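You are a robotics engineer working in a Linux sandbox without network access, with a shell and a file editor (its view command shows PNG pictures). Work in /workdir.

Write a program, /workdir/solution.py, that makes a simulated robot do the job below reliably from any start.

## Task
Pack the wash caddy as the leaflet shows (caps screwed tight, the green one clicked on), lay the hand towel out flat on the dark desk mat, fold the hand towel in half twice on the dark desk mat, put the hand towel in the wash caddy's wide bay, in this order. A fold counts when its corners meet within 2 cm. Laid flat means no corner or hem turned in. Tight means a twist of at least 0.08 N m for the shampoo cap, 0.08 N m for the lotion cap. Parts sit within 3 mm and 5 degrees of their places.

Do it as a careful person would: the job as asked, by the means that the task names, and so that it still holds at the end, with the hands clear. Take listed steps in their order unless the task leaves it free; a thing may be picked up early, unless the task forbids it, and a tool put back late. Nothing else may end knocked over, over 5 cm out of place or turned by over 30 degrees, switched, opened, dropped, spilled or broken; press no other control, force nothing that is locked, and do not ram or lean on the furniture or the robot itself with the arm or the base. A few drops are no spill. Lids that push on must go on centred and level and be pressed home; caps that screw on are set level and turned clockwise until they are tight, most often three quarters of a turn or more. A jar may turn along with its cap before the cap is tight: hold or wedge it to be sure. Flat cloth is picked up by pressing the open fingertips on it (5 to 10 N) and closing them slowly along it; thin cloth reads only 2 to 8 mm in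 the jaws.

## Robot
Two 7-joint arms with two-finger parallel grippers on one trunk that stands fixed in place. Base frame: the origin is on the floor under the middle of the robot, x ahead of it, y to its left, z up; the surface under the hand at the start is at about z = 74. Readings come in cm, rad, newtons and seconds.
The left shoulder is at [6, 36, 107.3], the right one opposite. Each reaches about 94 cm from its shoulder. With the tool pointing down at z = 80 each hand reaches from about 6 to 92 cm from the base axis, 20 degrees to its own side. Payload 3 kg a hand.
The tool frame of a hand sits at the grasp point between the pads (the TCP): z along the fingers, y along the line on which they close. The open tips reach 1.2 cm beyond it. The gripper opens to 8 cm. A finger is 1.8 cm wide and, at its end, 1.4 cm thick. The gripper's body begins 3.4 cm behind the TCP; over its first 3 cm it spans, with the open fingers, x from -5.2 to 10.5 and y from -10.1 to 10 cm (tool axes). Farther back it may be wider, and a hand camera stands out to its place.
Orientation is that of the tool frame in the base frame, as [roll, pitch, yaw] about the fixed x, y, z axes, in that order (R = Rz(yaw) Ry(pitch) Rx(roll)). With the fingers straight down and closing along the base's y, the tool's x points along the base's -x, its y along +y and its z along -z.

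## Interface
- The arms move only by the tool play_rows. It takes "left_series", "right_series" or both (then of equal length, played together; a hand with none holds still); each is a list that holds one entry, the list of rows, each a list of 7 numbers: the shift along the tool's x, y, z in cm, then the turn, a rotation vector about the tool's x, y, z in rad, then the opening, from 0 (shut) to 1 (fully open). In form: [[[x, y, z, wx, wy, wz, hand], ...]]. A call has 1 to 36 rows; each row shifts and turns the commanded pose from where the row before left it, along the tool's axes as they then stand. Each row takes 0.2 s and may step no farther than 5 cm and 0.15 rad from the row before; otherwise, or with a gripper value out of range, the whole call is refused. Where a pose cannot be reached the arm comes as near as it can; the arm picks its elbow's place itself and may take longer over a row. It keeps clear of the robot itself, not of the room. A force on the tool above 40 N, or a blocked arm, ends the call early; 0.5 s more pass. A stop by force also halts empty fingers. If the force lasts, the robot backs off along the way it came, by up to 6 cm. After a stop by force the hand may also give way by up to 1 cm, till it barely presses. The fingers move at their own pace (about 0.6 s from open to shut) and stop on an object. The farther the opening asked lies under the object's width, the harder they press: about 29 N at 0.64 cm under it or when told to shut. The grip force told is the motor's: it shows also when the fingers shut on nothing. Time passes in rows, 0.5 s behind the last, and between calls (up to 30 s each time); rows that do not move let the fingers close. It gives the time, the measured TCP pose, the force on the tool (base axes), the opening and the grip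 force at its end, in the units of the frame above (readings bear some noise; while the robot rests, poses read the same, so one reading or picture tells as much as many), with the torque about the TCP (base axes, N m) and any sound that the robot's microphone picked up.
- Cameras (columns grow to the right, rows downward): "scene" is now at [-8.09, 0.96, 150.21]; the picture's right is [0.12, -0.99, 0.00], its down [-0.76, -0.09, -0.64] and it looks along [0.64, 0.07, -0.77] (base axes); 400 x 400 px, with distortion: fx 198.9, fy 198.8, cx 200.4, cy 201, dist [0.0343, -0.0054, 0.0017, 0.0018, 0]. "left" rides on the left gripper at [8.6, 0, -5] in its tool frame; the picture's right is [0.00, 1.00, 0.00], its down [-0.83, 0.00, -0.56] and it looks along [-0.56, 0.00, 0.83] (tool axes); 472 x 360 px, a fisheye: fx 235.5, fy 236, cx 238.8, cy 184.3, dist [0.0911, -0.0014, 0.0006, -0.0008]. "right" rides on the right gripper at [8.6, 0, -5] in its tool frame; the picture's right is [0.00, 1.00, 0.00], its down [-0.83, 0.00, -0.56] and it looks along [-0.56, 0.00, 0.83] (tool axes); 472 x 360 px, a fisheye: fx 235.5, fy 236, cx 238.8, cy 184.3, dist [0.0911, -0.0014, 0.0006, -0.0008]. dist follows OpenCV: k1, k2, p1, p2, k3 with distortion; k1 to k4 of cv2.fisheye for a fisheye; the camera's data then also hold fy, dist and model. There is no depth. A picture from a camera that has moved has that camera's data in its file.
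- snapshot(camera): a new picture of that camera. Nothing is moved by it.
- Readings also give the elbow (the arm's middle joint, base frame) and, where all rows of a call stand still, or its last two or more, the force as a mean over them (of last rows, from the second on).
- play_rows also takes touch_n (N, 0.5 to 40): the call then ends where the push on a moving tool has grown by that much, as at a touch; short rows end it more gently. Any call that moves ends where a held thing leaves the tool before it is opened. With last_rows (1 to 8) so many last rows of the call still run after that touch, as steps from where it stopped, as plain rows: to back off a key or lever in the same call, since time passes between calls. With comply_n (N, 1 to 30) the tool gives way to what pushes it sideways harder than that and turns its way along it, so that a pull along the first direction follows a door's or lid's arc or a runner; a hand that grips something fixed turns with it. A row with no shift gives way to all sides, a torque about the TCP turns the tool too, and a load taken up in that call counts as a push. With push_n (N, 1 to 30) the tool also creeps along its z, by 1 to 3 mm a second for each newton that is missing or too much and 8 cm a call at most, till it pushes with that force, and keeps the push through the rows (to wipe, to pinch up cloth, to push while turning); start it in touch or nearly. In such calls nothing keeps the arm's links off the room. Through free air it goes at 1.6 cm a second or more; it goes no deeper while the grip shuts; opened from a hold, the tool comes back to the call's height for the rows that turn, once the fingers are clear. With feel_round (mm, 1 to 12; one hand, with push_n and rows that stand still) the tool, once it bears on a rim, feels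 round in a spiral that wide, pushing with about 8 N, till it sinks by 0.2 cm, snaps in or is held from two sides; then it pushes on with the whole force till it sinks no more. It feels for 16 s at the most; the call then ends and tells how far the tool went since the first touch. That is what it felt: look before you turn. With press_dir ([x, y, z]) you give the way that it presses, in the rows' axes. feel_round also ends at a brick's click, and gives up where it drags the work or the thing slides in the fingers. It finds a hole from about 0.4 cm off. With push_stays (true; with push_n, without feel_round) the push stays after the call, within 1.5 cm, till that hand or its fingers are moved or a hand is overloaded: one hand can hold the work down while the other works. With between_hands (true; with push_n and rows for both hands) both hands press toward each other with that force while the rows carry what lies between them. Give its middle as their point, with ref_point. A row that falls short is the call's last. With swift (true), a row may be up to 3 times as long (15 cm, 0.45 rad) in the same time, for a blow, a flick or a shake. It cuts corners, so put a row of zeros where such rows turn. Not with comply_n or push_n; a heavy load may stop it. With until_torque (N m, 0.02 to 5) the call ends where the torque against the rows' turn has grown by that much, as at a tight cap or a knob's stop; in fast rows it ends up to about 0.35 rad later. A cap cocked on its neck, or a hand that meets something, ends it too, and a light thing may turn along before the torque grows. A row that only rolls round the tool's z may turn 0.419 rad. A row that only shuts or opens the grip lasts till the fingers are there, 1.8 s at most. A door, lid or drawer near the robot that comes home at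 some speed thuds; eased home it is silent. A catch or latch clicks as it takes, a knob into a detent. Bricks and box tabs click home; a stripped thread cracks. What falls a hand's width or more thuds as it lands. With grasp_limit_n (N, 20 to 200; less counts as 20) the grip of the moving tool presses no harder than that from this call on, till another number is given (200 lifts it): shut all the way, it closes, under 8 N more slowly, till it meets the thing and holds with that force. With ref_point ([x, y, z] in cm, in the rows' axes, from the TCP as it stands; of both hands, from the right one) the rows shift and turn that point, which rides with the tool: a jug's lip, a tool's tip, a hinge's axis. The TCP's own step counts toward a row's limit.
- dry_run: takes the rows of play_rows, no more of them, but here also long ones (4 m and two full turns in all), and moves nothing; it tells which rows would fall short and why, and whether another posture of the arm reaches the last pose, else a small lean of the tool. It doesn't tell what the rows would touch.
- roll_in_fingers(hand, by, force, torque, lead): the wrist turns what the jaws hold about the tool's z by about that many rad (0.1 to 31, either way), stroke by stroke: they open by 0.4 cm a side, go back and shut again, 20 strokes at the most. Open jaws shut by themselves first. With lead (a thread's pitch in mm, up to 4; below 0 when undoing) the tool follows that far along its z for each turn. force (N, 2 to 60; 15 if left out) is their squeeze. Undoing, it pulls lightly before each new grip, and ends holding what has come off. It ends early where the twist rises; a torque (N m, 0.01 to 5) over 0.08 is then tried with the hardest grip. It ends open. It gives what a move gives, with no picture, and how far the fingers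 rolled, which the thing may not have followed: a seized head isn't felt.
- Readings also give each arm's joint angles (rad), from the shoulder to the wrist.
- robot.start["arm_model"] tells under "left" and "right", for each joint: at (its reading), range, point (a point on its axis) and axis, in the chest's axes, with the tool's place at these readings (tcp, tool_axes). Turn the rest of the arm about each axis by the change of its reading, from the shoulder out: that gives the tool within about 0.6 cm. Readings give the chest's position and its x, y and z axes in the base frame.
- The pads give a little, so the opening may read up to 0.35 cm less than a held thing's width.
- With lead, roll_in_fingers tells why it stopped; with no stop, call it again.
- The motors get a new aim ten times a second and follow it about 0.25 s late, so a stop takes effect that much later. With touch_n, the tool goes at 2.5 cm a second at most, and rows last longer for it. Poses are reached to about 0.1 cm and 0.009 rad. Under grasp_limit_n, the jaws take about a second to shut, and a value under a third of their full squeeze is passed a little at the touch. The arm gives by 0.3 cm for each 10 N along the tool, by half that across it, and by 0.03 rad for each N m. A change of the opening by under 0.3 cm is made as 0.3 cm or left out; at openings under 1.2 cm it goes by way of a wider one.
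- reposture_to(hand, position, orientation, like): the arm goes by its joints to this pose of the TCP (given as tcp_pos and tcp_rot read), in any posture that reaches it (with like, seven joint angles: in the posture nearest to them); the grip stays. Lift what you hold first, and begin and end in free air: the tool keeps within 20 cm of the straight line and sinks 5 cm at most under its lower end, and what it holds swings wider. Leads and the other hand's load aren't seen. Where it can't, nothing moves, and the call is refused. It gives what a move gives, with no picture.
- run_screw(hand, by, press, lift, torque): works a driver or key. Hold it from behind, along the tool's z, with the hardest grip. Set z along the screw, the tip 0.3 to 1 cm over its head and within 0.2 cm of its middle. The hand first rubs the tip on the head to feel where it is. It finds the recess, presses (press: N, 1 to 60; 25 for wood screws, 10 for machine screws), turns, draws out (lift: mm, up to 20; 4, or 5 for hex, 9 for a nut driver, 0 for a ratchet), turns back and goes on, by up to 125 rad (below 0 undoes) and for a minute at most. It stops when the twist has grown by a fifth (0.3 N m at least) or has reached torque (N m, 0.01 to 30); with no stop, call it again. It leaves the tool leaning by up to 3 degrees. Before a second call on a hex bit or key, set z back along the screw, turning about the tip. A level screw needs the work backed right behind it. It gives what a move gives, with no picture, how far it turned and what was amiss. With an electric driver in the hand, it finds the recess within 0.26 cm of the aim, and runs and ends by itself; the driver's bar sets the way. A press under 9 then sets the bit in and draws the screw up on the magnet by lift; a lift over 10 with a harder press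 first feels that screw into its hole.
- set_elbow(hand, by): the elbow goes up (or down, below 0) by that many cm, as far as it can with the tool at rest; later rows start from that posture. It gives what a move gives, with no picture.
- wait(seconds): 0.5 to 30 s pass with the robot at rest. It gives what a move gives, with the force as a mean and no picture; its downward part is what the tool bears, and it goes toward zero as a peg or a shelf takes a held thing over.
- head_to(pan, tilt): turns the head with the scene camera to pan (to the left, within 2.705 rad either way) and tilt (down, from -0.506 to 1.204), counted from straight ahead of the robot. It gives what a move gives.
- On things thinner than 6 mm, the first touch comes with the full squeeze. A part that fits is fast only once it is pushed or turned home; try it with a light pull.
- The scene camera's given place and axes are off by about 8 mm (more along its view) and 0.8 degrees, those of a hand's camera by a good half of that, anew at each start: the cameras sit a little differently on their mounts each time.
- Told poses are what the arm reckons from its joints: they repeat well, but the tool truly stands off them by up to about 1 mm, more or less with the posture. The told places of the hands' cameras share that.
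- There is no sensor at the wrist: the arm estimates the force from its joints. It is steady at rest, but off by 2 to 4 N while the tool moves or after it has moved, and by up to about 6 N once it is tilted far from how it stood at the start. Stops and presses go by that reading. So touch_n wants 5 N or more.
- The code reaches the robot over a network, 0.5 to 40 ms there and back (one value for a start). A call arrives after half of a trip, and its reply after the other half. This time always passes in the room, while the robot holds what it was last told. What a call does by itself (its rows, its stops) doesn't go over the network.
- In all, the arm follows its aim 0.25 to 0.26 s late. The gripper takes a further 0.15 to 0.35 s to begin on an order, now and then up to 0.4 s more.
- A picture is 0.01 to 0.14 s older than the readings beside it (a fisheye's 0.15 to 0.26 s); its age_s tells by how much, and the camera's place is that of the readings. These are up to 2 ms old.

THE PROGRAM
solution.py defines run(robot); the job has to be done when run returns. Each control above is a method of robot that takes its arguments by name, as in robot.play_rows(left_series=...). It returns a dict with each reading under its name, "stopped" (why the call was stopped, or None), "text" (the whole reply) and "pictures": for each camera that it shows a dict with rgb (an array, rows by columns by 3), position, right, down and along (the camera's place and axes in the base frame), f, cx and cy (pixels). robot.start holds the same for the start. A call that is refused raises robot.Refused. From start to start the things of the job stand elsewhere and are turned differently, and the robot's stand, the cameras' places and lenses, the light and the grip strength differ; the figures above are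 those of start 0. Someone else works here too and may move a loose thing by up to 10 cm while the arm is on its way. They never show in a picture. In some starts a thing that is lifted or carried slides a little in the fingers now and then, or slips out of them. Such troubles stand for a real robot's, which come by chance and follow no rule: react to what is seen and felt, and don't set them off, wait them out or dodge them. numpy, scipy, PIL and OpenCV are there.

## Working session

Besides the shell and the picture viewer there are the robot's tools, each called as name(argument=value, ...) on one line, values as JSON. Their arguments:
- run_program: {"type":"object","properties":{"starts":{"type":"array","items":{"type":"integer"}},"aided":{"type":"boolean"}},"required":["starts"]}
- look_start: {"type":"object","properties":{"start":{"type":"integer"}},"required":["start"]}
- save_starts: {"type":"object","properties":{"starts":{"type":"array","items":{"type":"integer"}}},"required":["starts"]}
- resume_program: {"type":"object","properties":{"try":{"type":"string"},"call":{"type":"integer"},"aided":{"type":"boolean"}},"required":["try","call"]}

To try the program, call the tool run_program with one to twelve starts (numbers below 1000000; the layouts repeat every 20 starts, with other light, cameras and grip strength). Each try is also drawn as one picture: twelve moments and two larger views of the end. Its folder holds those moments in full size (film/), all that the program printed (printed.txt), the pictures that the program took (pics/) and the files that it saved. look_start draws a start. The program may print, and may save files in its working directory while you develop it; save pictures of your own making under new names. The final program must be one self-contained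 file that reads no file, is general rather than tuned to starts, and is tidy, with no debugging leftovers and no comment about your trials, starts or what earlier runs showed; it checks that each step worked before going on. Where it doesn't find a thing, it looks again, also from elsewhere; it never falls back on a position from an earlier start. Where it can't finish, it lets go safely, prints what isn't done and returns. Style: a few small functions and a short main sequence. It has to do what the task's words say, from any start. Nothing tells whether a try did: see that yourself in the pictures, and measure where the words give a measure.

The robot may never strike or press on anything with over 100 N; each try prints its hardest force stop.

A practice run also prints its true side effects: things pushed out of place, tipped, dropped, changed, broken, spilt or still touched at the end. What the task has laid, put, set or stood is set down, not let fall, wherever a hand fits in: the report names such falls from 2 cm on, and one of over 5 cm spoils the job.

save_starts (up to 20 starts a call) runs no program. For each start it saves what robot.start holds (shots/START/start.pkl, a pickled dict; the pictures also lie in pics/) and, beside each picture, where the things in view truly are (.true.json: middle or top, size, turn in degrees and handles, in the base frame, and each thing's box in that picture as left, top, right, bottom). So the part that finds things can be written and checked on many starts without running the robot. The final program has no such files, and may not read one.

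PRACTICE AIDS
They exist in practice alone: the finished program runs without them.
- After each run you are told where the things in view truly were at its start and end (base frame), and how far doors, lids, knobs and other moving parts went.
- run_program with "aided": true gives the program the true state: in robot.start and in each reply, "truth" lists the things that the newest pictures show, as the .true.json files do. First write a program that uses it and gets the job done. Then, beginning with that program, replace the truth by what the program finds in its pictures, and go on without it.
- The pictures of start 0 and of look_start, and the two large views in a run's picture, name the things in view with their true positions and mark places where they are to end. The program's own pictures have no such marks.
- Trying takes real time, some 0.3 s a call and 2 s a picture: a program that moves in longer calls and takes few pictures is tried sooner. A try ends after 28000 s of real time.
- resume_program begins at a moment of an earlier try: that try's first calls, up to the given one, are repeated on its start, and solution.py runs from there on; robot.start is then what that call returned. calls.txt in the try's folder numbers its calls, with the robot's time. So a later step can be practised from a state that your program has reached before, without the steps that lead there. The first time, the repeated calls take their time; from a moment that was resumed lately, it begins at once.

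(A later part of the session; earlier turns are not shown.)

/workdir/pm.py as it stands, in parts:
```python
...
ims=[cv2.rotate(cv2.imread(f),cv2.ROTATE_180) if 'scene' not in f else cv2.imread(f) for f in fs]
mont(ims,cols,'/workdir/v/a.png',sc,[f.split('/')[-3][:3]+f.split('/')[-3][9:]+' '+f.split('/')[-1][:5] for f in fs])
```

run_program(starts=[0,1,2,3,4,6,7,8,9,13,18,19], aided=true)

```text
start 0: the program ran to its end; ended at 243 s after 94 calls; force stops 0; side effects: hand towel is still touched; picture: runs/017_start0/film.png
truly, at the start (base frame, cm): shampoo bottle middle [45.0, -27.8, 79.4], turned -90.0 degrees; lotion bottle middle [62.0, -27.8, 79.4], turned -90.0 degrees; mist bottle middle [53.5, -27.8, 80.2], turned -90.0 degrees; shampoo cap middle [53.5, -34.5, 75.4], turned -90.0 degrees; lotion cap middle [45.0, -34.5, 75.4], turned -90.0 degrees; mist cap middle [62.0, -34.5, 76.2], turned -90.0 degrees; hand towel middle [54.9, 31.5, 76.6], its own corners [[47.3, 41.1, 74.3], [59.6, 38.6, 74.3], [69.5, 27.6, 74.6], [53.3, 38.6, 76.8]], 23% lying open; dark desk mat top [58.5, 9.0, 74.0], turned -90.0 degrees; wash caddy's wide bay top [53.5, -2.4, 74.6], turned -90.0 degrees; wash caddy middle [53.5, -7.0, 76.3], turned -90.0 degrees; wash caddy leaflet middle [81.2, -4.0, 87.3], turned -86.0 degrees; bottle tray middle [53.5, -31.0, 74.6], turned -90.0 degrees
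truly, at the end (base frame, cm): shampoo bottle middle [45.0, -27.8, 79.4], turned -90.0 degrees; lotion bottle middle [62.0, -27.8, 79.4], turned -90.0 degrees; mist bottle middle [53.5, -27.8, 80.2], turned -90.0 degrees; lotion cap middle [45.0, -34.5, 75.4], turned -90.0 degrees; hand towel middle [61.4, 33.4, 76.8], its own corners [[67.9, 31.0, 83.1], [67.2, 27.7, 80.2], [68.1, 27.6, 79.7], [67.2, 27.4, 78.7]], 20% lying open; dark desk mat top [58.5, 9.0, 74.0], turned -90.0 degrees; wash caddy's wide bay top [53.5, -2.4, 74.6], turned -90.0 degrees; socket bar switch middle [93.9, 34.8, 82.1], turned to -6.0 degrees (shut -6.0, open 6.0); wash caddy leaflet middle [81.2, -4.0, 87.3], turned -86.0 degrees; wash caddy middle [53.5, -7.0, 76.3], turned -90.0 degrees
truly, parts that move: socket bar switch turns from -6 (shut) to 6 (open) degrees: -6 at the start, -6 to -6 on the way, -6 at the end
give up a pose was out of reach

start 1: the program ran to its end; ended at 177 s after 68 calls; force stops 1, the hardest at 40 N; side effects: hand towel is still touched; picture: runs/017_start1/film.png
truly, at the start (base frame, cm): shampoo bottle middle [50.0, -42.8, 79.4], turned -90.0 degrees; lotion bottle middle [67.0, -42.8, 79.4], turned -90.0 degrees; mist bottle middle [58.5, -42.8, 80.2], turned -90.0 degrees; shampoo cap middle [58.5, -49.5, 75.4], turned -90.0 degrees; lotion cap middle [50.0, -49.5, 75.4], turned -90.0 degrees; mist cap middle [67.0, -49.5, 76.2], turned -90.0 degrees; hand towel middle [59.9, 16.5, 76.6], its own corners [[52.3, 26.1, 74.3], [64.6, 23.6, 74.3], [74.5, 12.6, 74.6], [58.3, 23.6, 76.8]], 23% lying open; dark desk mat top [63.5, -6.0, 74.0], turned -90.0 degrees; wash caddy's wide bay top [58.5, -17.4, 74.6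], turned -90.0 degrees; wash caddy middle [58.5, -22.0, 76.3], turned -90.0 degrees; bottle tray middle [58.5, -46.0, 74.6], turned -90.0 degrees; wash caddy leaflet middle [86.7, -20.3, 87.3], turned -92.0 degrees
truly, at the end (base frame, cm): shampoo bottle middle [50.0, -42.8, 79.4], turned -90.0 degrees; lotion bottle middle [67.0, -42.8, 79.4], turned -90.0 degrees; mist bottle middle [58.5, -42.8, 80.2], turned -90.0 degrees; lotion cap middle [50.0, -49.5, 75.4], turned -90.0 degrees; hand towel middle [60.0, 26.1, 74.3], its own corners [[73.9, 47.0, 74.3], [48.1, 46.1, 75.8], [49.7, 5.7, 74.4], [72.8, 5.4, 75.1]], 97% lying open; dark desk mat top [63.5, -6.0, 74.0], turned -90.0 degrees; wash caddy's wide bay top [58.5, -17.4, 74.6], turned -90.0 degrees; wash caddy middle [58.5, -22.0, 76.3], turned -90.0 degrees
truly, parts that move: socket bar switch turns from -6 (shut) to 6 (open) degrees: -6 at the start, -6 to -6 on the way, -6 at the end
give up stopped in row 3 (left hand): the force on the tool passed its limit at 40 N (the readings are from after the stop); the commanded pose is now the measured one

start 2: the program ran to its end; ended at 367 s after 123 calls; force stops 0; side effects: none; picture: runs/017_start2/film.png
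truly, at the start (base frame, cm): shampoo bottle middle [45.0, -32.8, 79.4], turned -90.0 degrees; lotion bottle middle [62.0, -32.8, 79.4], turned -90.0 degrees; mist bottle middle [53.5, -32.8, 80.2], turned -90.0 degrees; shampoo cap middle [53.5, -39.5, 75.4], turned -90.0 degrees; lotion cap middle [45.0, -39.5, 75.4], turned -90.0 degrees; mist cap middle [62.0, -39.5, 76.2], turned -90.0 degrees; hand towel middle [54.9, 26.5, 76.6], its own corners [[47.3, 36.1, 74.3], [59.6, 33.6, 74.3], [69.5, 22.6, 74.6], [53.3, 33.6, 76.8]], 23% lying open; dark desk mat top [58.5, 4.0, 74.0], turned -90.0 degrees; wash caddy's wide bay top [53.5, -7.4, 74.6], turned -90.0 degrees; bottle tray middle [53.5, -36.0, 74.6], turned -90.0 degrees; wash caddy middle [53.5, -12.0, 76.3], turned -90.0 degrees; wash caddy leaflet middle [82.3, -11.5, 87.3], turned -92.0 degrees
truly, at the end (base frame, cm): shampoo bottle middle [45.0, -32.8, 79.4], turned -90.0 degrees; lotion bottle middle [62.0, -32.8, 79.4], turned -90.0 degrees; mist bottle middle [53.5, -32.8, 80.2], turned -90.0 degrees; shampoo cap middle [53.5, -39.5, 75.4], turned -90.0 degrees; lotion cap middle [45.0, -39.5, 75.4], turned -90.0 degrees; hand towel middle [55.7, 37.6, 74.6], its own corners [[62.1, 62.9, 74.6], [41.6, 46.6, 76.4], [63.1, 12.2, 75.3], [42.3, 29.7, 75.2]], 62% lying open; dark desk mat top [58.5, 4.0, 74.0], turned -90.0 degrees; wash caddy's wide bay top [53.5, -7.4, 74.6], turned -90.0 degrees; wash caddy middle [53.5, -12.0, 76.3], turned -90.0 degrees; wash caddy leaflet middle [82.3, -11.5, 87.3], turned -92.0 degrees; socket bar switch middle [93.9, 29.8, 82.1], turned to -6.0 degrees (shut -6.0, open 6.0)
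truly, parts that move: socket bar switch turns from -6 (shut) to 6 (open) degrees: -6 at the start, -6 to -6 on the way, -6 at the end
give up the towel does not come flat

start 3: the program ran to its end; ended at 328 s after 119 calls; force stops 0; side effects: none; picture: runs/017_start3/film.png
truly, at the start (base frame, cm): shampoo bottle middle [45.0, -47.8, 79.4], turned -90.0 degrees; lotion bottle middle [62.0, -47.8, 79.4], turned -90.0 degrees; mist bottle middle [53.5, -47.8, 80.2], turned -90.0 degrees; shampoo cap middle [53.5, -54.5, 75.4], turned -90.0 degrees; lotion cap middle [45.0, -54.5, 75.4], turned -90.0 degrees; mist cap middle [62.0, -54.5, 76.2], turned -90.0 degrees; hand towel middle [54.9, 11.5, 76.6], its own corners [[47.3, 21.1, 74.3], [59.6, 18.6, 74.3], [69.5, 7.6, 74.6], [53.3, 18.6, 76.8]], 23% lying open; dark desk mat top [58.5, -11.0, 74.0], turned -90.0 degrees; wash caddy's wide bay top [53.5, -22.4, 74.6], turned -90.0 degrees; bottle tray middle [53.5, -51.0, 74.6], turned -90.0 degrees; wash caddy middle [53.5, -27.0, 76.3], turned -90.0 degrees; wash caddy leaflet middle [82.9, -26.4, 87.3], turned -93.0 degrees; socket bar switch middle [93.9, 14.8, 82.1], turned to -6.0 degrees (shut -6.0, open 6.0)
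truly, at the end (base frame, cm): shampoo bottle middle [45.0, -47.8, 79.4], turned -90.0 degrees; lotion bottle middle [62.0, -47.8, 79.4], turned -90.0 degrees; mist bottle middle [53.5, -47.8, 80.2], turned -90.0 degrees; lotion cap middle [45.0, -54.5, 75.4], turned -90.0 degrees; hand towel middle [54.7, 21.3, 74.3], its own corners [[68.7, 41.8, 74.6], [42.2, 42.3, 74.3], [40.6, 0.7, 74.3], [68.2, 0.9, 74.3]], 99% lying open; dark desk mat top [58.5, -11.0, 74.0], turned -90.0 degrees; wash caddy's wide bay top [53.5, -22.4, 74.6], turned -90.0 degrees; socket bar switch middle [93.9, 14.8, 82.1], turned to -6.0 degrees (shut -6.0, open 6.0); wash caddy leaflet middle [82.9, -26.4, 87.3], turned -93.0 degrees; wash caddy middle [53.5, -27.0, 76.3], turned -90.0 degrees
truly, parts that move: socket bar switch turns from -6 (shut) to 6 (open) degrees: -6 at the start, -6 to -6 on the way, -6 at the end
stopped in row 3 (left hand): the held thing left the tool; the commanded pose is now the measured one
give up the towel does not come flat

start 4: the program ran to its end; ended at 303 s after 115 calls; force stops 1, the hardest at 40 N; side effects: none; picture: runs/017_start4/film.png
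truly, at the start (base frame, cm): shampoo bottle middle [40.0, -37.8, 79.4], turned -90.0 degrees; lotion bottle middle [57.0, -37.8, 79.4], turned -90.0 degrees; mist bottle middle [48.5, -37.8, 80.2], turned -90.0 degrees; shampoo cap middle [48.5, -44.5, 75.4], turned -90.0 degrees; lotion cap middle [40.0, -44.5, 75.4], turned -90.0 degrees; mist cap middle [57.0, -44.5, 76.2], turned -90.0 degrees; hand towel middle [49.9, 21.5, 76.6], its own corners [[42.3, 31.1, 74.3], [54.6, 28.6, 74.3], [64.5, 17.6, 74.6], [48.3, 28.6, 76.8]], 23% lying open; dark desk mat top [53.5, -1.0, 74.0], turned -90.0 degrees; wash caddy's wide bay top [48.5, -12.4, 74.6], turned -90.0 degrees; wash caddy middle [48.5, -17.0, 76.3], turned -90.0 degrees; bottle tray middle [48.5, -41.0, 74.6], turned -90.0 degrees; socket bar switch middle [88.9, 24.8, 82.1], turned to -6.0 degrees (shut -6.0, open 6.0); wash caddy leaflet middle [78.2, -13.7, 87.3], turned -99.0 degrees
truly, at the end (base frame, cm): shampoo bottle middle [40.0, -37.8, 79.4], turned -90.0 degrees; lotion bottle middle [57.0, -37.8, 79.4], turned -90.0 degrees; mist bottle middle [48.5, -37.8, 80.2], turned -90.0 degrees; shampoo cap middle [48.5, -44.5, 75.4], turned -90.0 degrees; lotion cap middle [40.0, -44.5, 75.4], turned -90.0 degrees; mist cap middle [57.0, -44.5, 76.2], turned -90.0 degrees; hand towel middle [44.9, -11.6, 76.3], its own corners [[54.2, -4.8, 76.1], [56.0, -5.9, 76.0], [55.9, -5.4, 74.9], [41.4, -6.4, 75.4]], 25% lying open; dark desk mat top [53.5, -1.0, 74.0], turned -90.0 degrees; wash caddy's wide bay top [48.5, -12.4, 74.6], turned -90.0 degrees; wash caddy middle [48.5, -17.0, 76.3], turned -90.0 degrees; wash caddy leaflet middle [78.2, -13.7, 87.3], turned -99.0 degrees; bottle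 tray middle [48.5, -41.0, 74.6], turned -90.0 degrees
truly, parts that move: socket bar switch turns from -6 (shut) to 6 (open) degrees: -6 at the start, -6 to -6 on the way, -6 at the end
stopped in row 7 (left hand): the force on the tool passed its limit at 40 N (the readings are from after the stop); the commanded pose is now the measured one

start 6: the program ran to its end; ended at 230 s after 88 calls; force stops 0; side effects: none; picture: runs/017_start6/film.png
truly, at the start (base frame, cm): shampoo bottle middle [35.0, -47.8, 79.4], turned -90.0 degrees; lotion bottle middle [52.0, -47.8, 79.4], turned -90.0 degrees; mist bottle middle [43.5, -47.8, 80.2], turned -90.0 degrees; shampoo cap middle [43.5, -54.5, 75.4], turned -90.0 degrees; lotion cap middle [35.0, -54.5, 75.4], turned -90.0 degrees; mist cap middle [52.0, -54.5, 76.2], turned -90.0 degrees; hand towel middle [44.9, 11.5, 76.6], its own corners [[37.3, 21.1, 74.3], [49.6, 18.6, 74.3], [59.5, 7.6, 74.6], [43.3, 18.6, 76.8]], 23% lying open; dark desk mat top [48.5, -11.0, 74.0], turned -90.0 degrees; wash caddy's wide bay top [43.5, -22.4, 74.6], turned -90.0 degrees; wash caddy middle [43.5, -27.0, 76.3], turned -90.0 degrees; socket bar switch middle [83.9, 14.8, 82.1], turned to -6.0 degrees (shut -6.0, open 6.0); wash caddy leaflet middle [71.5, -25.4, 87.3], turned -92.0 degrees; bottle tray middle [43.5, -51.0, 74.6], turned -90.0 degrees
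truly, at the end (base frame, cm): shampoo bottle middle [35.0, -47.8, 79.4], turned -90.0 degrees; lotion bottle middle [52.0, -47.8, 79.4], turned -90.0 degrees; mist bottle middle [43.5, -47.8, 80.2], turned -90.0 degrees; shampoo cap middle [43.5, -54.5, 75.4], turned -90.0 degrees; lotion cap middle [35.0, -54.5, 75.4], turned -90.0 degrees; mist cap middle [52.0, -54.5, 76.2], turned -90.0 degrees; hand towel middle [59.5, 14.4, 75.2], its own corners [[66.6, 6.3, 76.9], [67.7, 5.0, 75.3], [67.0, 4.8, 74.8], [65.0, 4.4, 74.3]], 27% lying open; dark desk mat top [48.5, -11.0, 74.0], turned -90.0 degrees; wash caddy's wide bay top [43.5, -22.4, 74.6], turned -90.0 degrees; bottle tray middle [43.5, -51.0, 74.6], turned -90.0 degrees; wash caddy middle [43.5, -27.0, 76.3], turned -90.0 degrees; wash caddy leaflet middle [71.5, -25.4, 87.3], turned -92.0 degrees; socket bar switch middle [83.9, 14.8, 82.1], turned to -6.0 degrees (shut -6.0, open 6.0)
truly, parts that move: socket bar switch turns from -6 (shut) to 6 (open) degrees: -6 at the start, -6 to -6 on the way, -6 at the end
give up the packet is out of reach

start 7: the program ran to its end; ended at 183 s after 69 calls; force stops 1, the hardest at 40 N; side effects: hand towel is still touched; picture: runs/017_start7/film.png
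truly, at the start (base frame, cm): shampoo bottle middle [40.0, -47.8, 79.4], turned -90.0 degrees; lotion bottle middle [57.0, -47.8, 79.4], turned -90.0 degrees; mist bottle middle [48.5, -47.8, 80.2], turned -90.0 degrees; shampoo cap middle [48.5, -54.5, 75.4], turned -90.0 degrees; lotion cap middle [40.0, -54.5, 75.4], turned -90.0 degrees; mist cap middle [57.0, -54.5, 76.2], turned -90.0 degrees; hand towel middle [49.9, 11.5, 76.6], its own corners [[42.3, 21.1, 74.3], [54.6, 18.6, 74.3], [64.5, 7.6, 74.6], [48.3, 18.6, 76.8]], 23% lying open; dark desk mat top [53.5, -11.0, 74.0], turned -90.0 degrees; wash caddy's wide bay top [48.5, -22.4, 74.6], turned -90.0 degrees; wash caddy middle [48.5, -27.0, 76.3], turned -90.0 degrees; socket bar switch middle [88.9, 14.8, 82.1], turned to -6.0 degrees (shut -6.0, open 6.0); bottle tray middle [48.5, -51.0, 74.6], turned -90.0 degrees; wash caddy leaflet middle [75.5, -28.0, 87.3], turned -90.0 degrees
truly, at the end (base frame, cm): shampoo bottle middle [40.0, -47.8, 79.4], turned -90.0 degrees; lotion bottle middle [57.0, -47.8, 79.4], turned -90.0 degrees; mist bottle middle [48.5, -47.8, 80.2], turned -90.0 degrees; shampoo cap middle [48.5, -54.5, 75.4], turned -90.0 degrees; lotion cap middle [40.0, -54.5, 75.4], turned -90.0 degrees; mist cap middle [57.0, -54.5, 76.2], turned -90.0 degrees; hand towel middle [52.1, 23.1, 74.3], its own corners [[66.7, 43.6, 74.3], [40.3, 43.5, 75.7], [41.4, 2.9, 74.4], [64.6, 2.0, 74.9]], 97% lying open; dark desk mat top [53.5, -11.0, 74.0], turned -90.0 degrees; wash caddy's wide bay top [48.5, -22.4, 74.6], turned -90.0 degrees; wash caddy middle [48.5, -27.0, 76.3], turned -90.0 degrees
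truly, parts that move: socket bar switch turns from -6 (shut) to 6 (open) degrees: -6 at the start, -6 to -6 on the way, -6 at the end
give up stopped in row 3 (left hand): the force on the tool passed its limit at 40 N (the readings are from after the stop); the commanded pose is now the measured one

start 8: the program ran to its end; ended at 240 s after 93 calls; force stops 0; side effects: hand towel is still touched; picture: runs/017_start8/film.png
truly, at the start (base frame, cm): shampoo bottle middle [45.0, -37.8, 79.4], turned -90.0 degrees; lotion bottle middle [62.0, -37.8, 79.4], turned -90.0 degrees; mist bottle middle [53.5, -37.8, 80.2], turned -90.0 degrees; shampoo cap middle [53.5, -44.5, 75.4], turned -90.0 degrees; lotion cap middle [45.0, -44.5, 75.4], turned -90.0 degrees; mist cap middle [62.0, -44.5, 76.2], turned -90.0 degrees; hand towel middle [54.9, 21.5, 76.6], its own corners [[47.3, 31.1, 74.3], [59.6, 28.6, 74.3], [69.5, 17.6, 74.6], [53.3, 28.6, 76.8]], 23% lying open; dark desk mat top [58.5, -1.0, 74.0], turned -90.0 degrees; wash caddy's wide bay top [53.5, -12.4, 74.6], turned -90.0 degrees; wash caddy middle [53.5, -17.0, 76.3], turned -90.0 degrees; bottle tray middle [53.5, -41.0, 74.6], turned -90.0 degrees; wash caddy leaflet middle [80.3, -16.0, 87.3], turned -88.0 degrees; socket bar switch middle [93.9, 24.8, 82.1], turned to -6.0 degrees (shut -6.0, open 6.0)
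truly, at the end (base frame, cm): shampoo bottle middle [45.0, -37.8, 79.4], turned -90.0 degrees; lotion bottle middle [62.0, -37.8, 79.4], turned -90.0 degrees; mist bottle middle [53.5, -37.8, 80.2], turned -90.0 degrees; hand towel middle [63.3, 23.6, 77.7], its own corners [[69.7, 20.2, 85.6], [68.5, 18.5, 85.3], [69.2, 20.1, 81.9], [68.0, 19.7, 80.7]], 19% lying open; dark desk mat top [58.5, -1.0, 74.0], turned -90.0 degrees; wash caddy's wide bay top [53.5, -12.4, 74.6], turned -90.0 degrees; socket bar switch middle [93.9, 24.8, 82.1], turned to -6.0 degrees (shut -6.0, open 6.0); wash caddy leaflet middle [80.3, -16.0, 87.3], turned -88.0 degrees; wash caddy middle [53.5, -17.0, 76.3], turned -90.0 degrees
truly, parts that move: socket bar switch turns from -6 (shut) to 6 (open) degrees: -6 at the start, -6 to -6 on the way, -6 at the end
give up a pose was out of reach

start 9: the program ran to its end; ended at 351 s after 130 calls; force stops 0; side effects: none; picture: runs/017_start9/film.png
truly, at the start (base frame, cm): shampoo bottle middle [35.0, -32.8, 79.4], turned -90.0 degrees; lotion bottle middle [52.0, -32.8, 79.4], turned -90.0 degrees; mist bottle middle [43.5, -32.8, 80.2], turned -90.0 degrees; shampoo cap middle [43.5, -39.5, 75.4], turned -90.0 degrees; lotion cap middle [35.0, -39.5, 75.4], turned -90.0 degrees; mist cap middle [52.0, -39.5, 76.2], turned -90.0 degrees; hand towel middle [44.9, 26.5, 76.6], its own corners [[37.3, 36.1, 74.3], [49.6, 33.6, 74.3], [59.5, 22.6, 74.6], [43.3, 33.6, 76.8]], 23% lying open; dark desk mat top [48.5, 4.0, 74.0], turned -90.0 degrees; wash caddy's wide bay top [43.5, -7.4, 74.6], turned -90.0 degrees; wash caddy leaflet middle [70.5, -13.0, 87.3], turned -90.0 degrees; socket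 bar switch middle [83.9, 29.8, 82.1], turned to -6.0 degrees (shut -6.0, open 6.0); bottle tray middle [43.5, -36.0, 74.6], turned -90.0 degrees; wash caddy middle [43.5, -12.0, 76.3], turned -90.0 degrees
truly, at the end (base frame, cm): shampoo bottle middle [35.0, -32.8, 79.4], turned -90.0 degrees; lotion bottle middle [52.0, -32.8, 79.4], turned -90.0 degrees; mist bottle middle [43.5, -32.8, 80.2], turned -90.0 degrees; shampoo cap middle [43.5, -39.5, 75.4], turned -90.0 degrees; lotion cap middle [35.0, -39.5, 75.4], turned -90.0 degrees; mist cap middle [52.0, -39.5, 76.2], turned -90.0 degrees; hand towel middle [45.0, -7.4, 76.0], its own corners [[38.4, -13.2, 78.6], [36.3, -13.4, 77.0], [37.1, -14.6, 76.1], [37.4, -14.0, 75.2]], 26% lying open; dark desk mat top [48.5, 4.0, 74.0], turned -90.0 degrees; wash caddy's wide bay top [43.5, -7.4, 74.6], turned -90.0 degrees; wash caddy middle [43.5, -12.0, 76.3], turned -90.0 degrees; wash caddy leaflet middle [70.5, -13.0, 87.3], turned -90.0 degrees; bottle tray middle [43.5, -36.0, 74.6], turned -90.0 degrees
truly, parts that move: socket bar switch turns from -6 (shut) to 6 (open) degrees: -6 at the start, -6 to -6 on the way, -6 at the end

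start 13: the program ran to its end; ended at 273 s after 101 calls; force stops 0; side effects: none; picture: runs/017_start13/film.png
truly, at the start (base frame, cm): shampoo bottle middle [35.0, -37.8, 79.4], turned -90.0 degrees; lotion bottle middle [52.0, -37.8, 79.4], turned -90.0 degrees; mist bottle middle [43.5, -37.8, 80.2], turned -90.0 degrees; shampoo cap middle [43.5, -44.5, 75.4], turned -90.0 degrees; lotion cap middle [35.0, -44.5, 75.4], turned -90.0 degrees; mist cap middle [52.0, -44.5, 76.2], turned -90.0 degrees; hand towel middle [44.9, 21.5, 76.6], its own corners [[37.3, 31.1, 74.3], [49.6, 28.6, 74.3], [59.5, 17.6, 74.6], [43.3, 28.6, 76.8]], 23% lying open; dark desk mat top [48.5, -1.0, 74.0], turned -90.0 degrees; wash caddy's wide bay top [43.5, -12.4, 74.6], turned -90.0 degrees; wash caddy middle [43.5, -17.0, 76.3], turned -90.0 degrees; wash caddy leaflet middle [71.8, -15.1, 87.3], turned -84.0 degrees; bottle tray middle [43.5, -41.0, 74.6], turned -90.0 degrees; socket bar switch middle [83.9, 24.8, 82.1], turned to -6.0 degrees (shut -6.0, open 6.0)
truly, at the end (base frame, cm): shampoo bottle middle [35.0, -37.8, 79.4], turned -90.0 degrees; lotion bottle middle [52.0, -37.8, 79.4], turned -90.0 degrees; mist bottle middle [43.5, -37.8, 80.2], turned -90.0 degrees; shampoo cap middle [43.5, -44.5, 75.4], turned -90.0 degrees; lotion cap middle [35.0, -44.5, 75.4], turned -90.0 degrees; mist cap middle [52.0, -44.5, 76.2], turned -90.0 degrees; hand towel middle [46.5, -12.6, 76.1], its own corners [[37.2, -19.7, 76.1], [35.4, -18.5, 75.7], [35.6, -18.5, 75.1], [52.6, -19.9, 76.2]], 25% lying open; dark desk mat top [48.5, -1.0, 74.0], turned -90.0 degrees; wash caddy's wide bay top [43.5, -12.4, 74.6], turned -90.0 degrees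; wash caddy middle [43.5, -17.0, 76.3], turned -90.0 degrees; wash caddy leaflet middle [71.8, -15.1, 87.3], turned -84.0 degrees; bottle tray middle [43.5, -41.0, 74.6], turned -90.0 degrees
truly, parts that move: socket bar switch turns from -6 (shut) to 6 (open) degrees: -6 at the start, -6 to -6 on the way, -6 at the end

start 18: the program ran to its end; ended at 281 s after 100 calls; force stops 0; side effects: none; picture: runs/017_start18/film.png
truly, at the start (base frame, cm): shampoo bottle middle [45.0, -42.8, 79.4], turned -90.0 degrees; lotion bottle middle [62.0, -42.8, 79.4], turned -90.0 degrees; mist bottle middle [53.5, -42.8, 80.2], turned -90.0 degrees; shampoo cap middle [53.5, -49.5, 75.4], turned -90.0 degrees; lotion cap middle [45.0, -49.5, 75.4], turned -90.0 degrees; mist cap middle [62.0, -49.5, 76.2], turned -90.0 degrees; hand towel middle [54.9, 16.5, 76.6], its own corners [[47.3, 26.1, 74.3], [59.6, 23.6, 74.3], [69.5, 12.6, 74.6], [53.3, 23.6, 76.8]], 23% lying open; dark desk mat top [58.5, -6.0, 74.0], turned -90.0 degrees; wash caddy's wide bay top [53.5, -17.4, 74.6], turned -90.0 degrees; wash caddy middle [53.5, -22.0, 76.3], turned -90.0 degrees; bottle tray middle [53.5, -46.0, 74.6], turned -90.0 degrees; wash caddy leaflet middle [83.1, -19.7, 87.3], turned -98.0 degrees; socket bar switch middle [93.9, 19.8, 82.1], turned to -6.0 degrees (shut -6.0, open 6.0)
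truly, at the end (base frame, cm): shampoo bottle middle [45.0, -42.8, 79.4], turned -90.0 degrees; lotion bottle middle [62.0, -42.8, 79.4], turned -90.0 degrees; mist bottle middle [53.5, -42.8, 80.2], turned -90.0 degrees; shampoo cap middle [53.5, -49.5, 75.4], turned -90.0 degrees; lotion cap middle [45.0, -49.5, 75.4], turned -90.0 degrees; mist cap middle [62.0, -49.5, 76.2], turned -90.0 degrees; hand towel middle [54.6, -17.1, 76.0], its own corners [[48.5, -24.2, 78.4], [46.2, -24.4, 78.1], [46.3, -25.2, 77.0], [46.0, -24.2, 74.9]], 26% lying open; dark desk mat top [58.5, -6.0, 74.0], turned -90.0 degrees; wash caddy's wide bay top [53.5, -17.4, 74.6], turned -90.0 degrees; wash caddy middle [53.5, -22.0, 76.3], turned -90.0 degrees; wash caddy leaflet middle [83.1, -19.7, 87.3], turned -98.0 degrees; bottle tray middle [53.5, -46.0, 74.6], turned -90.0 degrees
truly, parts that move: socket bar switch turns from -6 (shut) to 6 (open) degrees: -6 at the start, -6 to -6 on the way, -6 at the end

start 19: the program ran to its end; ended at 172 s after 68 calls; force stops 1, the hardest at 40 N; side effects: hand towel is still touched; picture: runs/017_start19/film.png
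truly, at the start (base frame, cm): shampoo bottle middle [50.0, -47.8, 79.4], turned -90.0 degrees; lotion bottle middle [67.0, -47.8, 79.4], turned -90.0 degrees; mist bottle middle [58.5, -47.8, 80.2], turned -90.0 degrees; shampoo cap middle [58.5, -54.5, 75.4], turned -90.0 degrees; lotion cap middle [50.0, -54.5, 75.4], turned -90.0 degrees; mist cap middle [67.0, -54.5, 76.2], turned -90.0 degrees; hand towel middle [59.9, 11.5, 76.6], its own corners [[52.3, 21.1, 74.3], [64.6, 18.6, 74.3], [74.5, 7.6, 74.6], [58.3, 18.6, 76.8]], 23% lying open; dark desk mat top [63.5, -11.0, 74.0], turned -90.0 degrees; wash caddy's wide bay top [58.5, -22.4, 74.6], turned -90.0 degrees; wash caddy middle [58.5, -27.0, 76.3], turned -90.0 degrees; bottle tray middle [58.5, -51.0, 74.6], turned -90.0 degrees; wash caddy leaflet middle [87.0, -24.2, 87.3], turned -83.0 degrees; socket bar switch middle [98.9, 14.8, 82.1], turned to -6.0 degrees (shut -6.0, open 6.0)
truly, at the end (base frame, cm): shampoo bottle middle [50.0, -47.8, 79.4], turned -90.0 degrees; lotion bottle middle [67.0, -47.8, 79.4], turned -90.0 degrees; mist bottle middle [58.5, -47.8, 80.2], turned -90.0 degrees; lotion cap middle [50.0, -54.5, 75.4], turned -90.0 degrees; mist cap middle [67.0, -54.5, 76.2], turned -90.0 degrees; hand towel middle [59.7, 21.0, 74.3], its own corners [[74.4, 41.5, 74.3], [48.1, 41.6, 75.5], [48.6, 0.7, 74.3], [72.5, 0.2, 74.3]], 96% lying open; dark desk mat top [63.5, -11.0, 74.0], turned -90.0 degrees; wash caddy's wide bay top [58.5, -22.4, 74.6], turned -90.0 degrees; wash caddy middle [58.5, -27.0, 76.3], turned -90.0 degrees
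truly, parts that move: socket bar switch turns from -6 (shut) to 6 (open) degrees: -6 at the start, -6 to -6 on the way, -6 at the end
give up stopped in row 3 (left hand): the force on the tool passed its limit at 40 N (the readings are from after the stop); the commanded pose is now the measured one
```

```bash
cd /workdir; python3 st.py 017; for s in 1 7 19; do tail -4 runs/017_start$s/log.txt | head -3| cut -c1-190; done; grep -h "passed its limit" runs/017_start4/log.txt | head -1 | cut -c1-200;  for s in 0 8; do tail -3 runs/017_start$s/log.txt | head -2| cut -c1-520; done; cat > tm.py <<'E'
import glob,cv2,sys,numpy as np
# tm.py RUN [starts]: one row of overlays per start
run=sys.argv[1]; ds=[f'/workdir/runs/{run}_start{s}' for s in sys.argv[2:]] or sorted(glob.glob(f'/workdir/runs/{run}_start*'),key=lambda d:int(d.split('start')[1]))
rows=[[cv2.resize(cv2.imread(f)[30:240],None,fx=.62,fy=.62,interpolation=cv2.INTER_AREA) for f in sorted(glob.glob(d+'/top*.png'))[1:10]] for d in ds]
n=max(map(len,rows)); h,w=rows[0][0].shape[:2]; out=np.zeros((h*len(rows),w*n,3),np.uint8)
for i,r in enumerate(rows):
    for j,im in enumerate(r): out[i*h:(i+1)*h,j*w:(j+1)*w]=im
    cv2.putText(out,ds[i].split('start')[1],(2,i*h+14),0,.5,(0,255,255),1)
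cv2.imwrite('/workdir/v/a.png',out)
E
python3 tm.py 017
```

```text
0 tdh[a pose was out of reach] flat(27.3,40.6,26.3,41.7) sk-0.9 F1 R(-0.3,0.1,2.5) L(-1.1,-0.5,0.9) | F2 C(0.5,0.1)B(-0.6,-0.1)A(0.7,1.6) z2.4 M2.1
1 tdh[stopped in row 3 (left hand): the force ] 
2 tdddtdd[the towel does not come flat] 
3 tdd[stopped in row 3 (left hand): the held t]dtdh[the towel does not come flat] 
4 tdh[stopped in row 7 (left hand): the force ]h flat(27.7,41.0,26.1,41.5) sk-0.4 F1 R(0.7,-0.4,2.1) L(-0.4,-0.2,1.0) | F2 C(1.2,-0.2)B(0.6,-0.6)A(1.5,1.4) z2.0 M2.2 | F3 C(-1.0,14.5)B(-0.5,14.6)A(-1.6,12.8) z1.2 M14.6
6 tdh[the packet is out of reach] flat(27.7,41.3,26.9,41.5) sk-0.5 F1 R(1.6,0.4,2.1) L(0.0,-0.1,0.9) | F2 C(2.0,0.4)B(2.7,0.6)A(1.6,1.9) z2.6 M2.8
7 tdh[stopped in row 3 (left hand): the force ] 
8 tdh[a pose was out of reach] flat(27.7,41.3,27.0,41.6) sk-0.6 F1 R(0.2,0.6,2.6) L(-0.9,-0.7,0.9) | F2 C(1.2,0.6)B(0.6,0.5)A(1.6,1.6) z2.6 M2.3
9 tdtdh flat(27.6,41.0,26.8,41.7) sk0.0 F1 R(0.2,0.1,2.4) L(-0.2,0.0,2.2) | F2 C(0.8,0.0)B(0.3,0.6)A(0.4,2.1) z2.5 M2.1 | F3 C(0.6,-0.3)B(-0.6,-1.1)A(-0.8,1.0) z3.4 M2.1
13 tdh flat(27.5,41.1,26.2,41.7) sk0.1 F1 R(-0.0,0.1,2.4) L(-0.1,-0.3,0.9) | F2 C(0.7,-0.1)B(0.4,-0.6)A(1.0,0.9) z2.3 M1.6 | F3 C(1.4,17.0)B(1.4,17.2)A(0.2,15.4) z1.1 M17.3
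18 tdh flat(27.7,40.9,27.0,41.8) sk-0.2 F1 R(0.7,0.2,2.6) L(0.8,-0.5,0.7) | F2 C(1.5,0.1)B(0.8,0.3)A(0.3,1.6) z2.5 M1.9 | F3 C(1.0,0.3)B(0.2,0.2)A(0.0,2.5) z3.5 M2.5
19 tdh[stopped in row 3 (left hand): the force ] 
  #66 t=175.2 r=656  {'touch_n': 5} l:p[48.8, 45.6, 75.55] F[-0.9, 0.0, 2.5] g4.98 q[-0.1, 0.4, -0.1, 2.6, 0.6, 0.1, -2.3] stopped in row 10 (left hand): the force on the tool changed by as 
  #67 t=176.3 r=661  {'push_n': 7, 'press_dir': [0.0, -0.08, 1.0]} l:p[48.81, 45.6, 75.53] F[-0.9, 0.4, 6.3] g4.98 q[-0.1, 0.4, -0.1, 2.6, 0.6, 0.1, -2.3]
  #68 t=177.4 r=667  {'push_n': 7, 'press_dir': [0.0, -0.08, 1.0]} l:p[49.16, 45.59, 75.48] F[-0.3, 0.5, 1.2] g2.74 q[-0.1, 0.4, -0.1, 2.6, 0.6, 0.1, -2.3] stops so far: 1, the hardest at 40
  #67 t=180.6 r=685  {'touch_n': 5} l:p[41.09, 42.83, 75.56] F[-1.1, -0.6, 0.2] g4.99 q[1.6, -0.7, -2.2, 2.7, -1.7, 0.5, -0.7] stopped in row 10 (left hand): the force on the tool changed by
  #68 t=181.7 r=692  {'push_n': 7, 'press_dir': [0.0, -0.08, 1.0]} l:p[41.1, 42.83, 75.53] F[-1.2, -0.1, 7.0] g4.99 q[1.6, -0.7, -2.2, 2.7, -1.6, 0.5, -0.7]
  #69 t=182.8 r=697  {'push_n': 7, 'press_dir': [0.0, -0.08, 1.0]} l:p[41.41, 42.9, 75.46] F[-2.1, 0.2, 0.3] g2.82 q[1.6, -0.7, -2.2, 2.6, -1.7, 0.5, -0.7] stops so far: 1, the hardest at 40
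  #66 t=170.1 r=589  {'touch_n': 5} l:p[48.91, 40.86, 75.52] F[-0.9, 1.2, 2.0] g4.99 q[-0.1, 0.4, 0.0, 2.6, 0.2, 0.0, -2.0] stopped in row 10 (left hand): the force on the tool changed by as
  #67 t=171.2 r=595  {'push_n': 7, 'press_dir': [0.0, -0.08, 1.0]} l:p[48.92, 40.86, 75.5] F[-1.0, 1.1, 5.8] g4.99 q[-0.1, 0.4, 0.0, 2.6, 0.2, 0.0, -2.0]
  #68 t=172.1 r=600  {'push_n': 7, 'press_dir': [0.0, -0.08, 1.0]} l:p[49.25, 40.88, 75.46] F[0.3, 1.4, 1.9] g3.01 q[-0.1, 0.4, 0.0, 2.6, 0.2, 0.0, -2.0] stops so far: 1, the hardest at 40 N
  #50 t=135.3 r=548  {'push_n': 7, 'press_dir': [0.0, -0.0, 1.0]} l:p[57.57, 55.77, 75.25] F[1.0, -1.7, 1.2] g0.62 q[0.1, 0.7, -0.4, 2.1, 0.6, 0.4, -2.7] stops so far: 1, the hardest at 40 N stopped i
PINCH [1.22]
  #94 t=242.5 r=898   r:p[63.79, 28.89, 80.4] F[1.4, 1.3, -0.3] g1.22 q[0.8, 1.5, 0.2, 0.5, -0.2, 0.8, 1.0] right hand out of reach, approached as far as the arm can: row 3 (row 3: the arm is stretched; short by 2.1 cm and 0.052 rad)
PINCH [1.19]
  #93 t=240.0 r=870   r:p[67.35, 20.48, 82.52] F[-0.4, -0.9, -1.1] g1.12 q[0.6, 1.4, 0.4, 0.4, -0.3, 1.2, 0.8] right hand out of reach, approached as far as the arm can: row 4 (row 4: the arm is stretched; short by 1.1 cm and 0.017 rad)
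```

View /workdir/v/a.png

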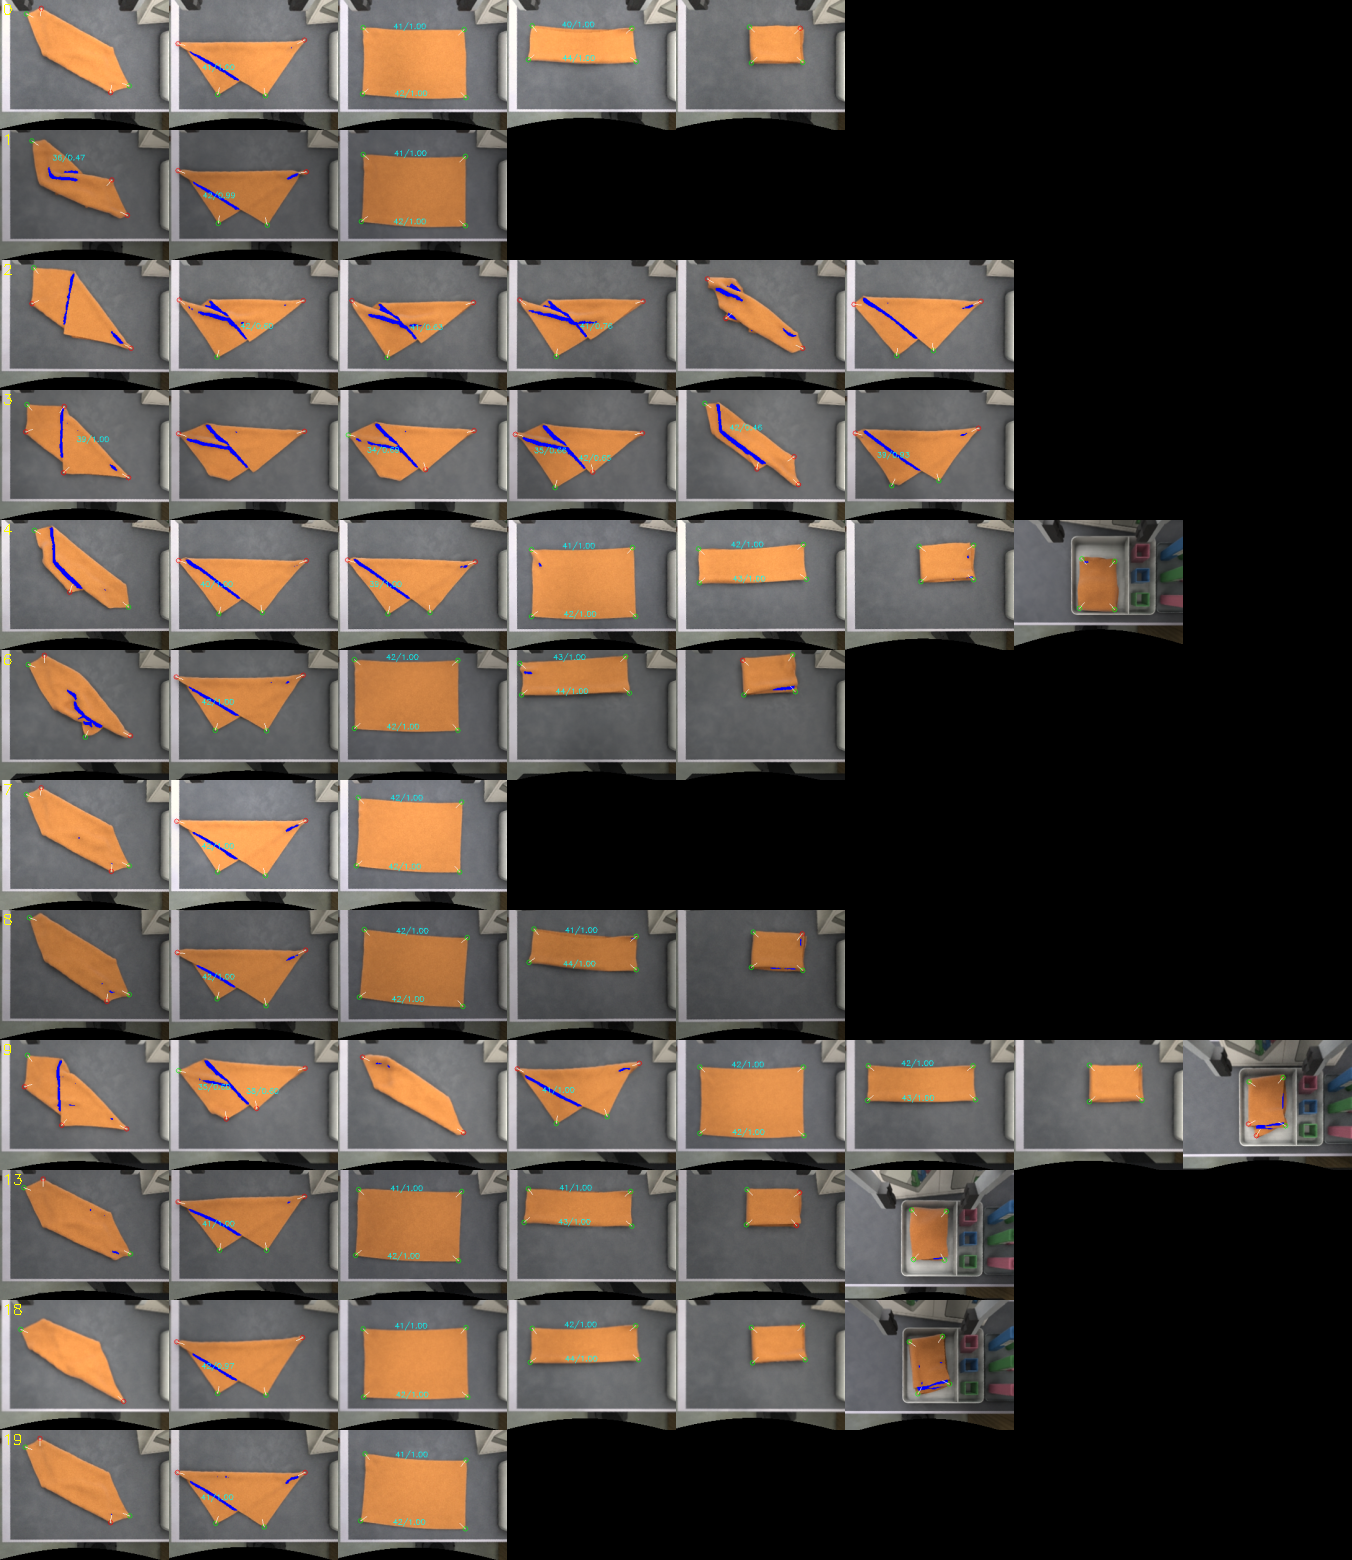

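```bash
cd /workdir
python3 - <<'E'
import cv2,glob,numpy as np
ims=[]
for s,k in ((13,-2),(18,-2),(0,-2),(8,-2),(6,-2),(9,-2)):
    f=sorted(glob.glob(f'/workdir/runs/017_start{s}/pics/*left.png'))[k]
    ims.append(cv2.resize(cv2.rotate(cv2.imread(f),cv2.ROTATE_180)[70:230,90:390],None,fx=2.4,fy=2.4,interpolation=cv2.INTER_CUBIC))
cv2.imwrite('/workdir/v/a.png',np.vstack([np.hstack(ims[i:i+2]) for i in (0,2,4)]))
E
for s in 0 4 6 8 9 13 18; do grep PINCH runs/017_start$s/log.txt | tail -4 | tr '\n' ' '; grep -E "^TOP" runs/017_start$s/log.txt | grep -E "^TOP [0-9]+ (0.9|1.0)" | sed 's/.*)\] //' ; done
```

```text
PINCH [0.44, 0.42] PINCH [0.54, 0.31] PINCH [0.78] PINCH [1.22] [[68.6, 61.8, 74.3], [42.3, 61.8, 74.8], [40.7, 20.1, 74.3], [68.0, 21.2, 74.3]] 0.99
PINCH [0.62, 0.48] PINCH [0.39, 0.28] PINCH [0.69] PINCH [0.9] [[62.5, 52.1, 74.9], [36.4, 51.4, 75.4], [35.7, 9.9, 74.3], [63.4, 11.1, 75.0]] 0.99
PINCH [0.41, 0.41] PINCH [0.41, 0.41] PINCH [0.41, 0.26] PINCH [0.84] [[65.3, 45.1, 74.5], [38.4, 44.8, 74.8], [37.5, 3.3, 74.3], [65.2, 3.8, 74.9]] 0.99
PINCH [0.43, 0.43] PINCH [0.4, 0.32] PINCH [0.9] PINCH [1.19] [[71.8, 51.0, 74.8], [44.9, 53.0, 74.8], [40.5, 11.6, 74.3], [68.1, 9.9, 74.9]] 1.0
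PINCH [0.6, 0.53] PINCH [0.62, 0.62] PINCH [0.99] PINCH [1.24] [[58.7, 56.5, 74.3], [31.9, 56.9, 74.3], [31.1, 15.2, 74.3], [58.7, 15.5, 74.9]] 0.99
PINCH [0.4, 0.6] PINCH [0.4, 0.38] PINCH [0.85] PINCH [0.9] [[61.7, 53.6, 74.3], [35.5, 54.7, 74.8], [33.1, 13.1, 74.3], [60.6, 12.5, 75.0]] 1.0
PINCH [0.36, 0.59] PINCH [0.43, 0.31] PINCH [0.88] PINCH [1.24] [[67.8, 46.2, 74.3], [40.8, 46.0, 74.9], [40.7, 4.2, 74.3], [68.4, 5.3, 74.3]] 0.99
```

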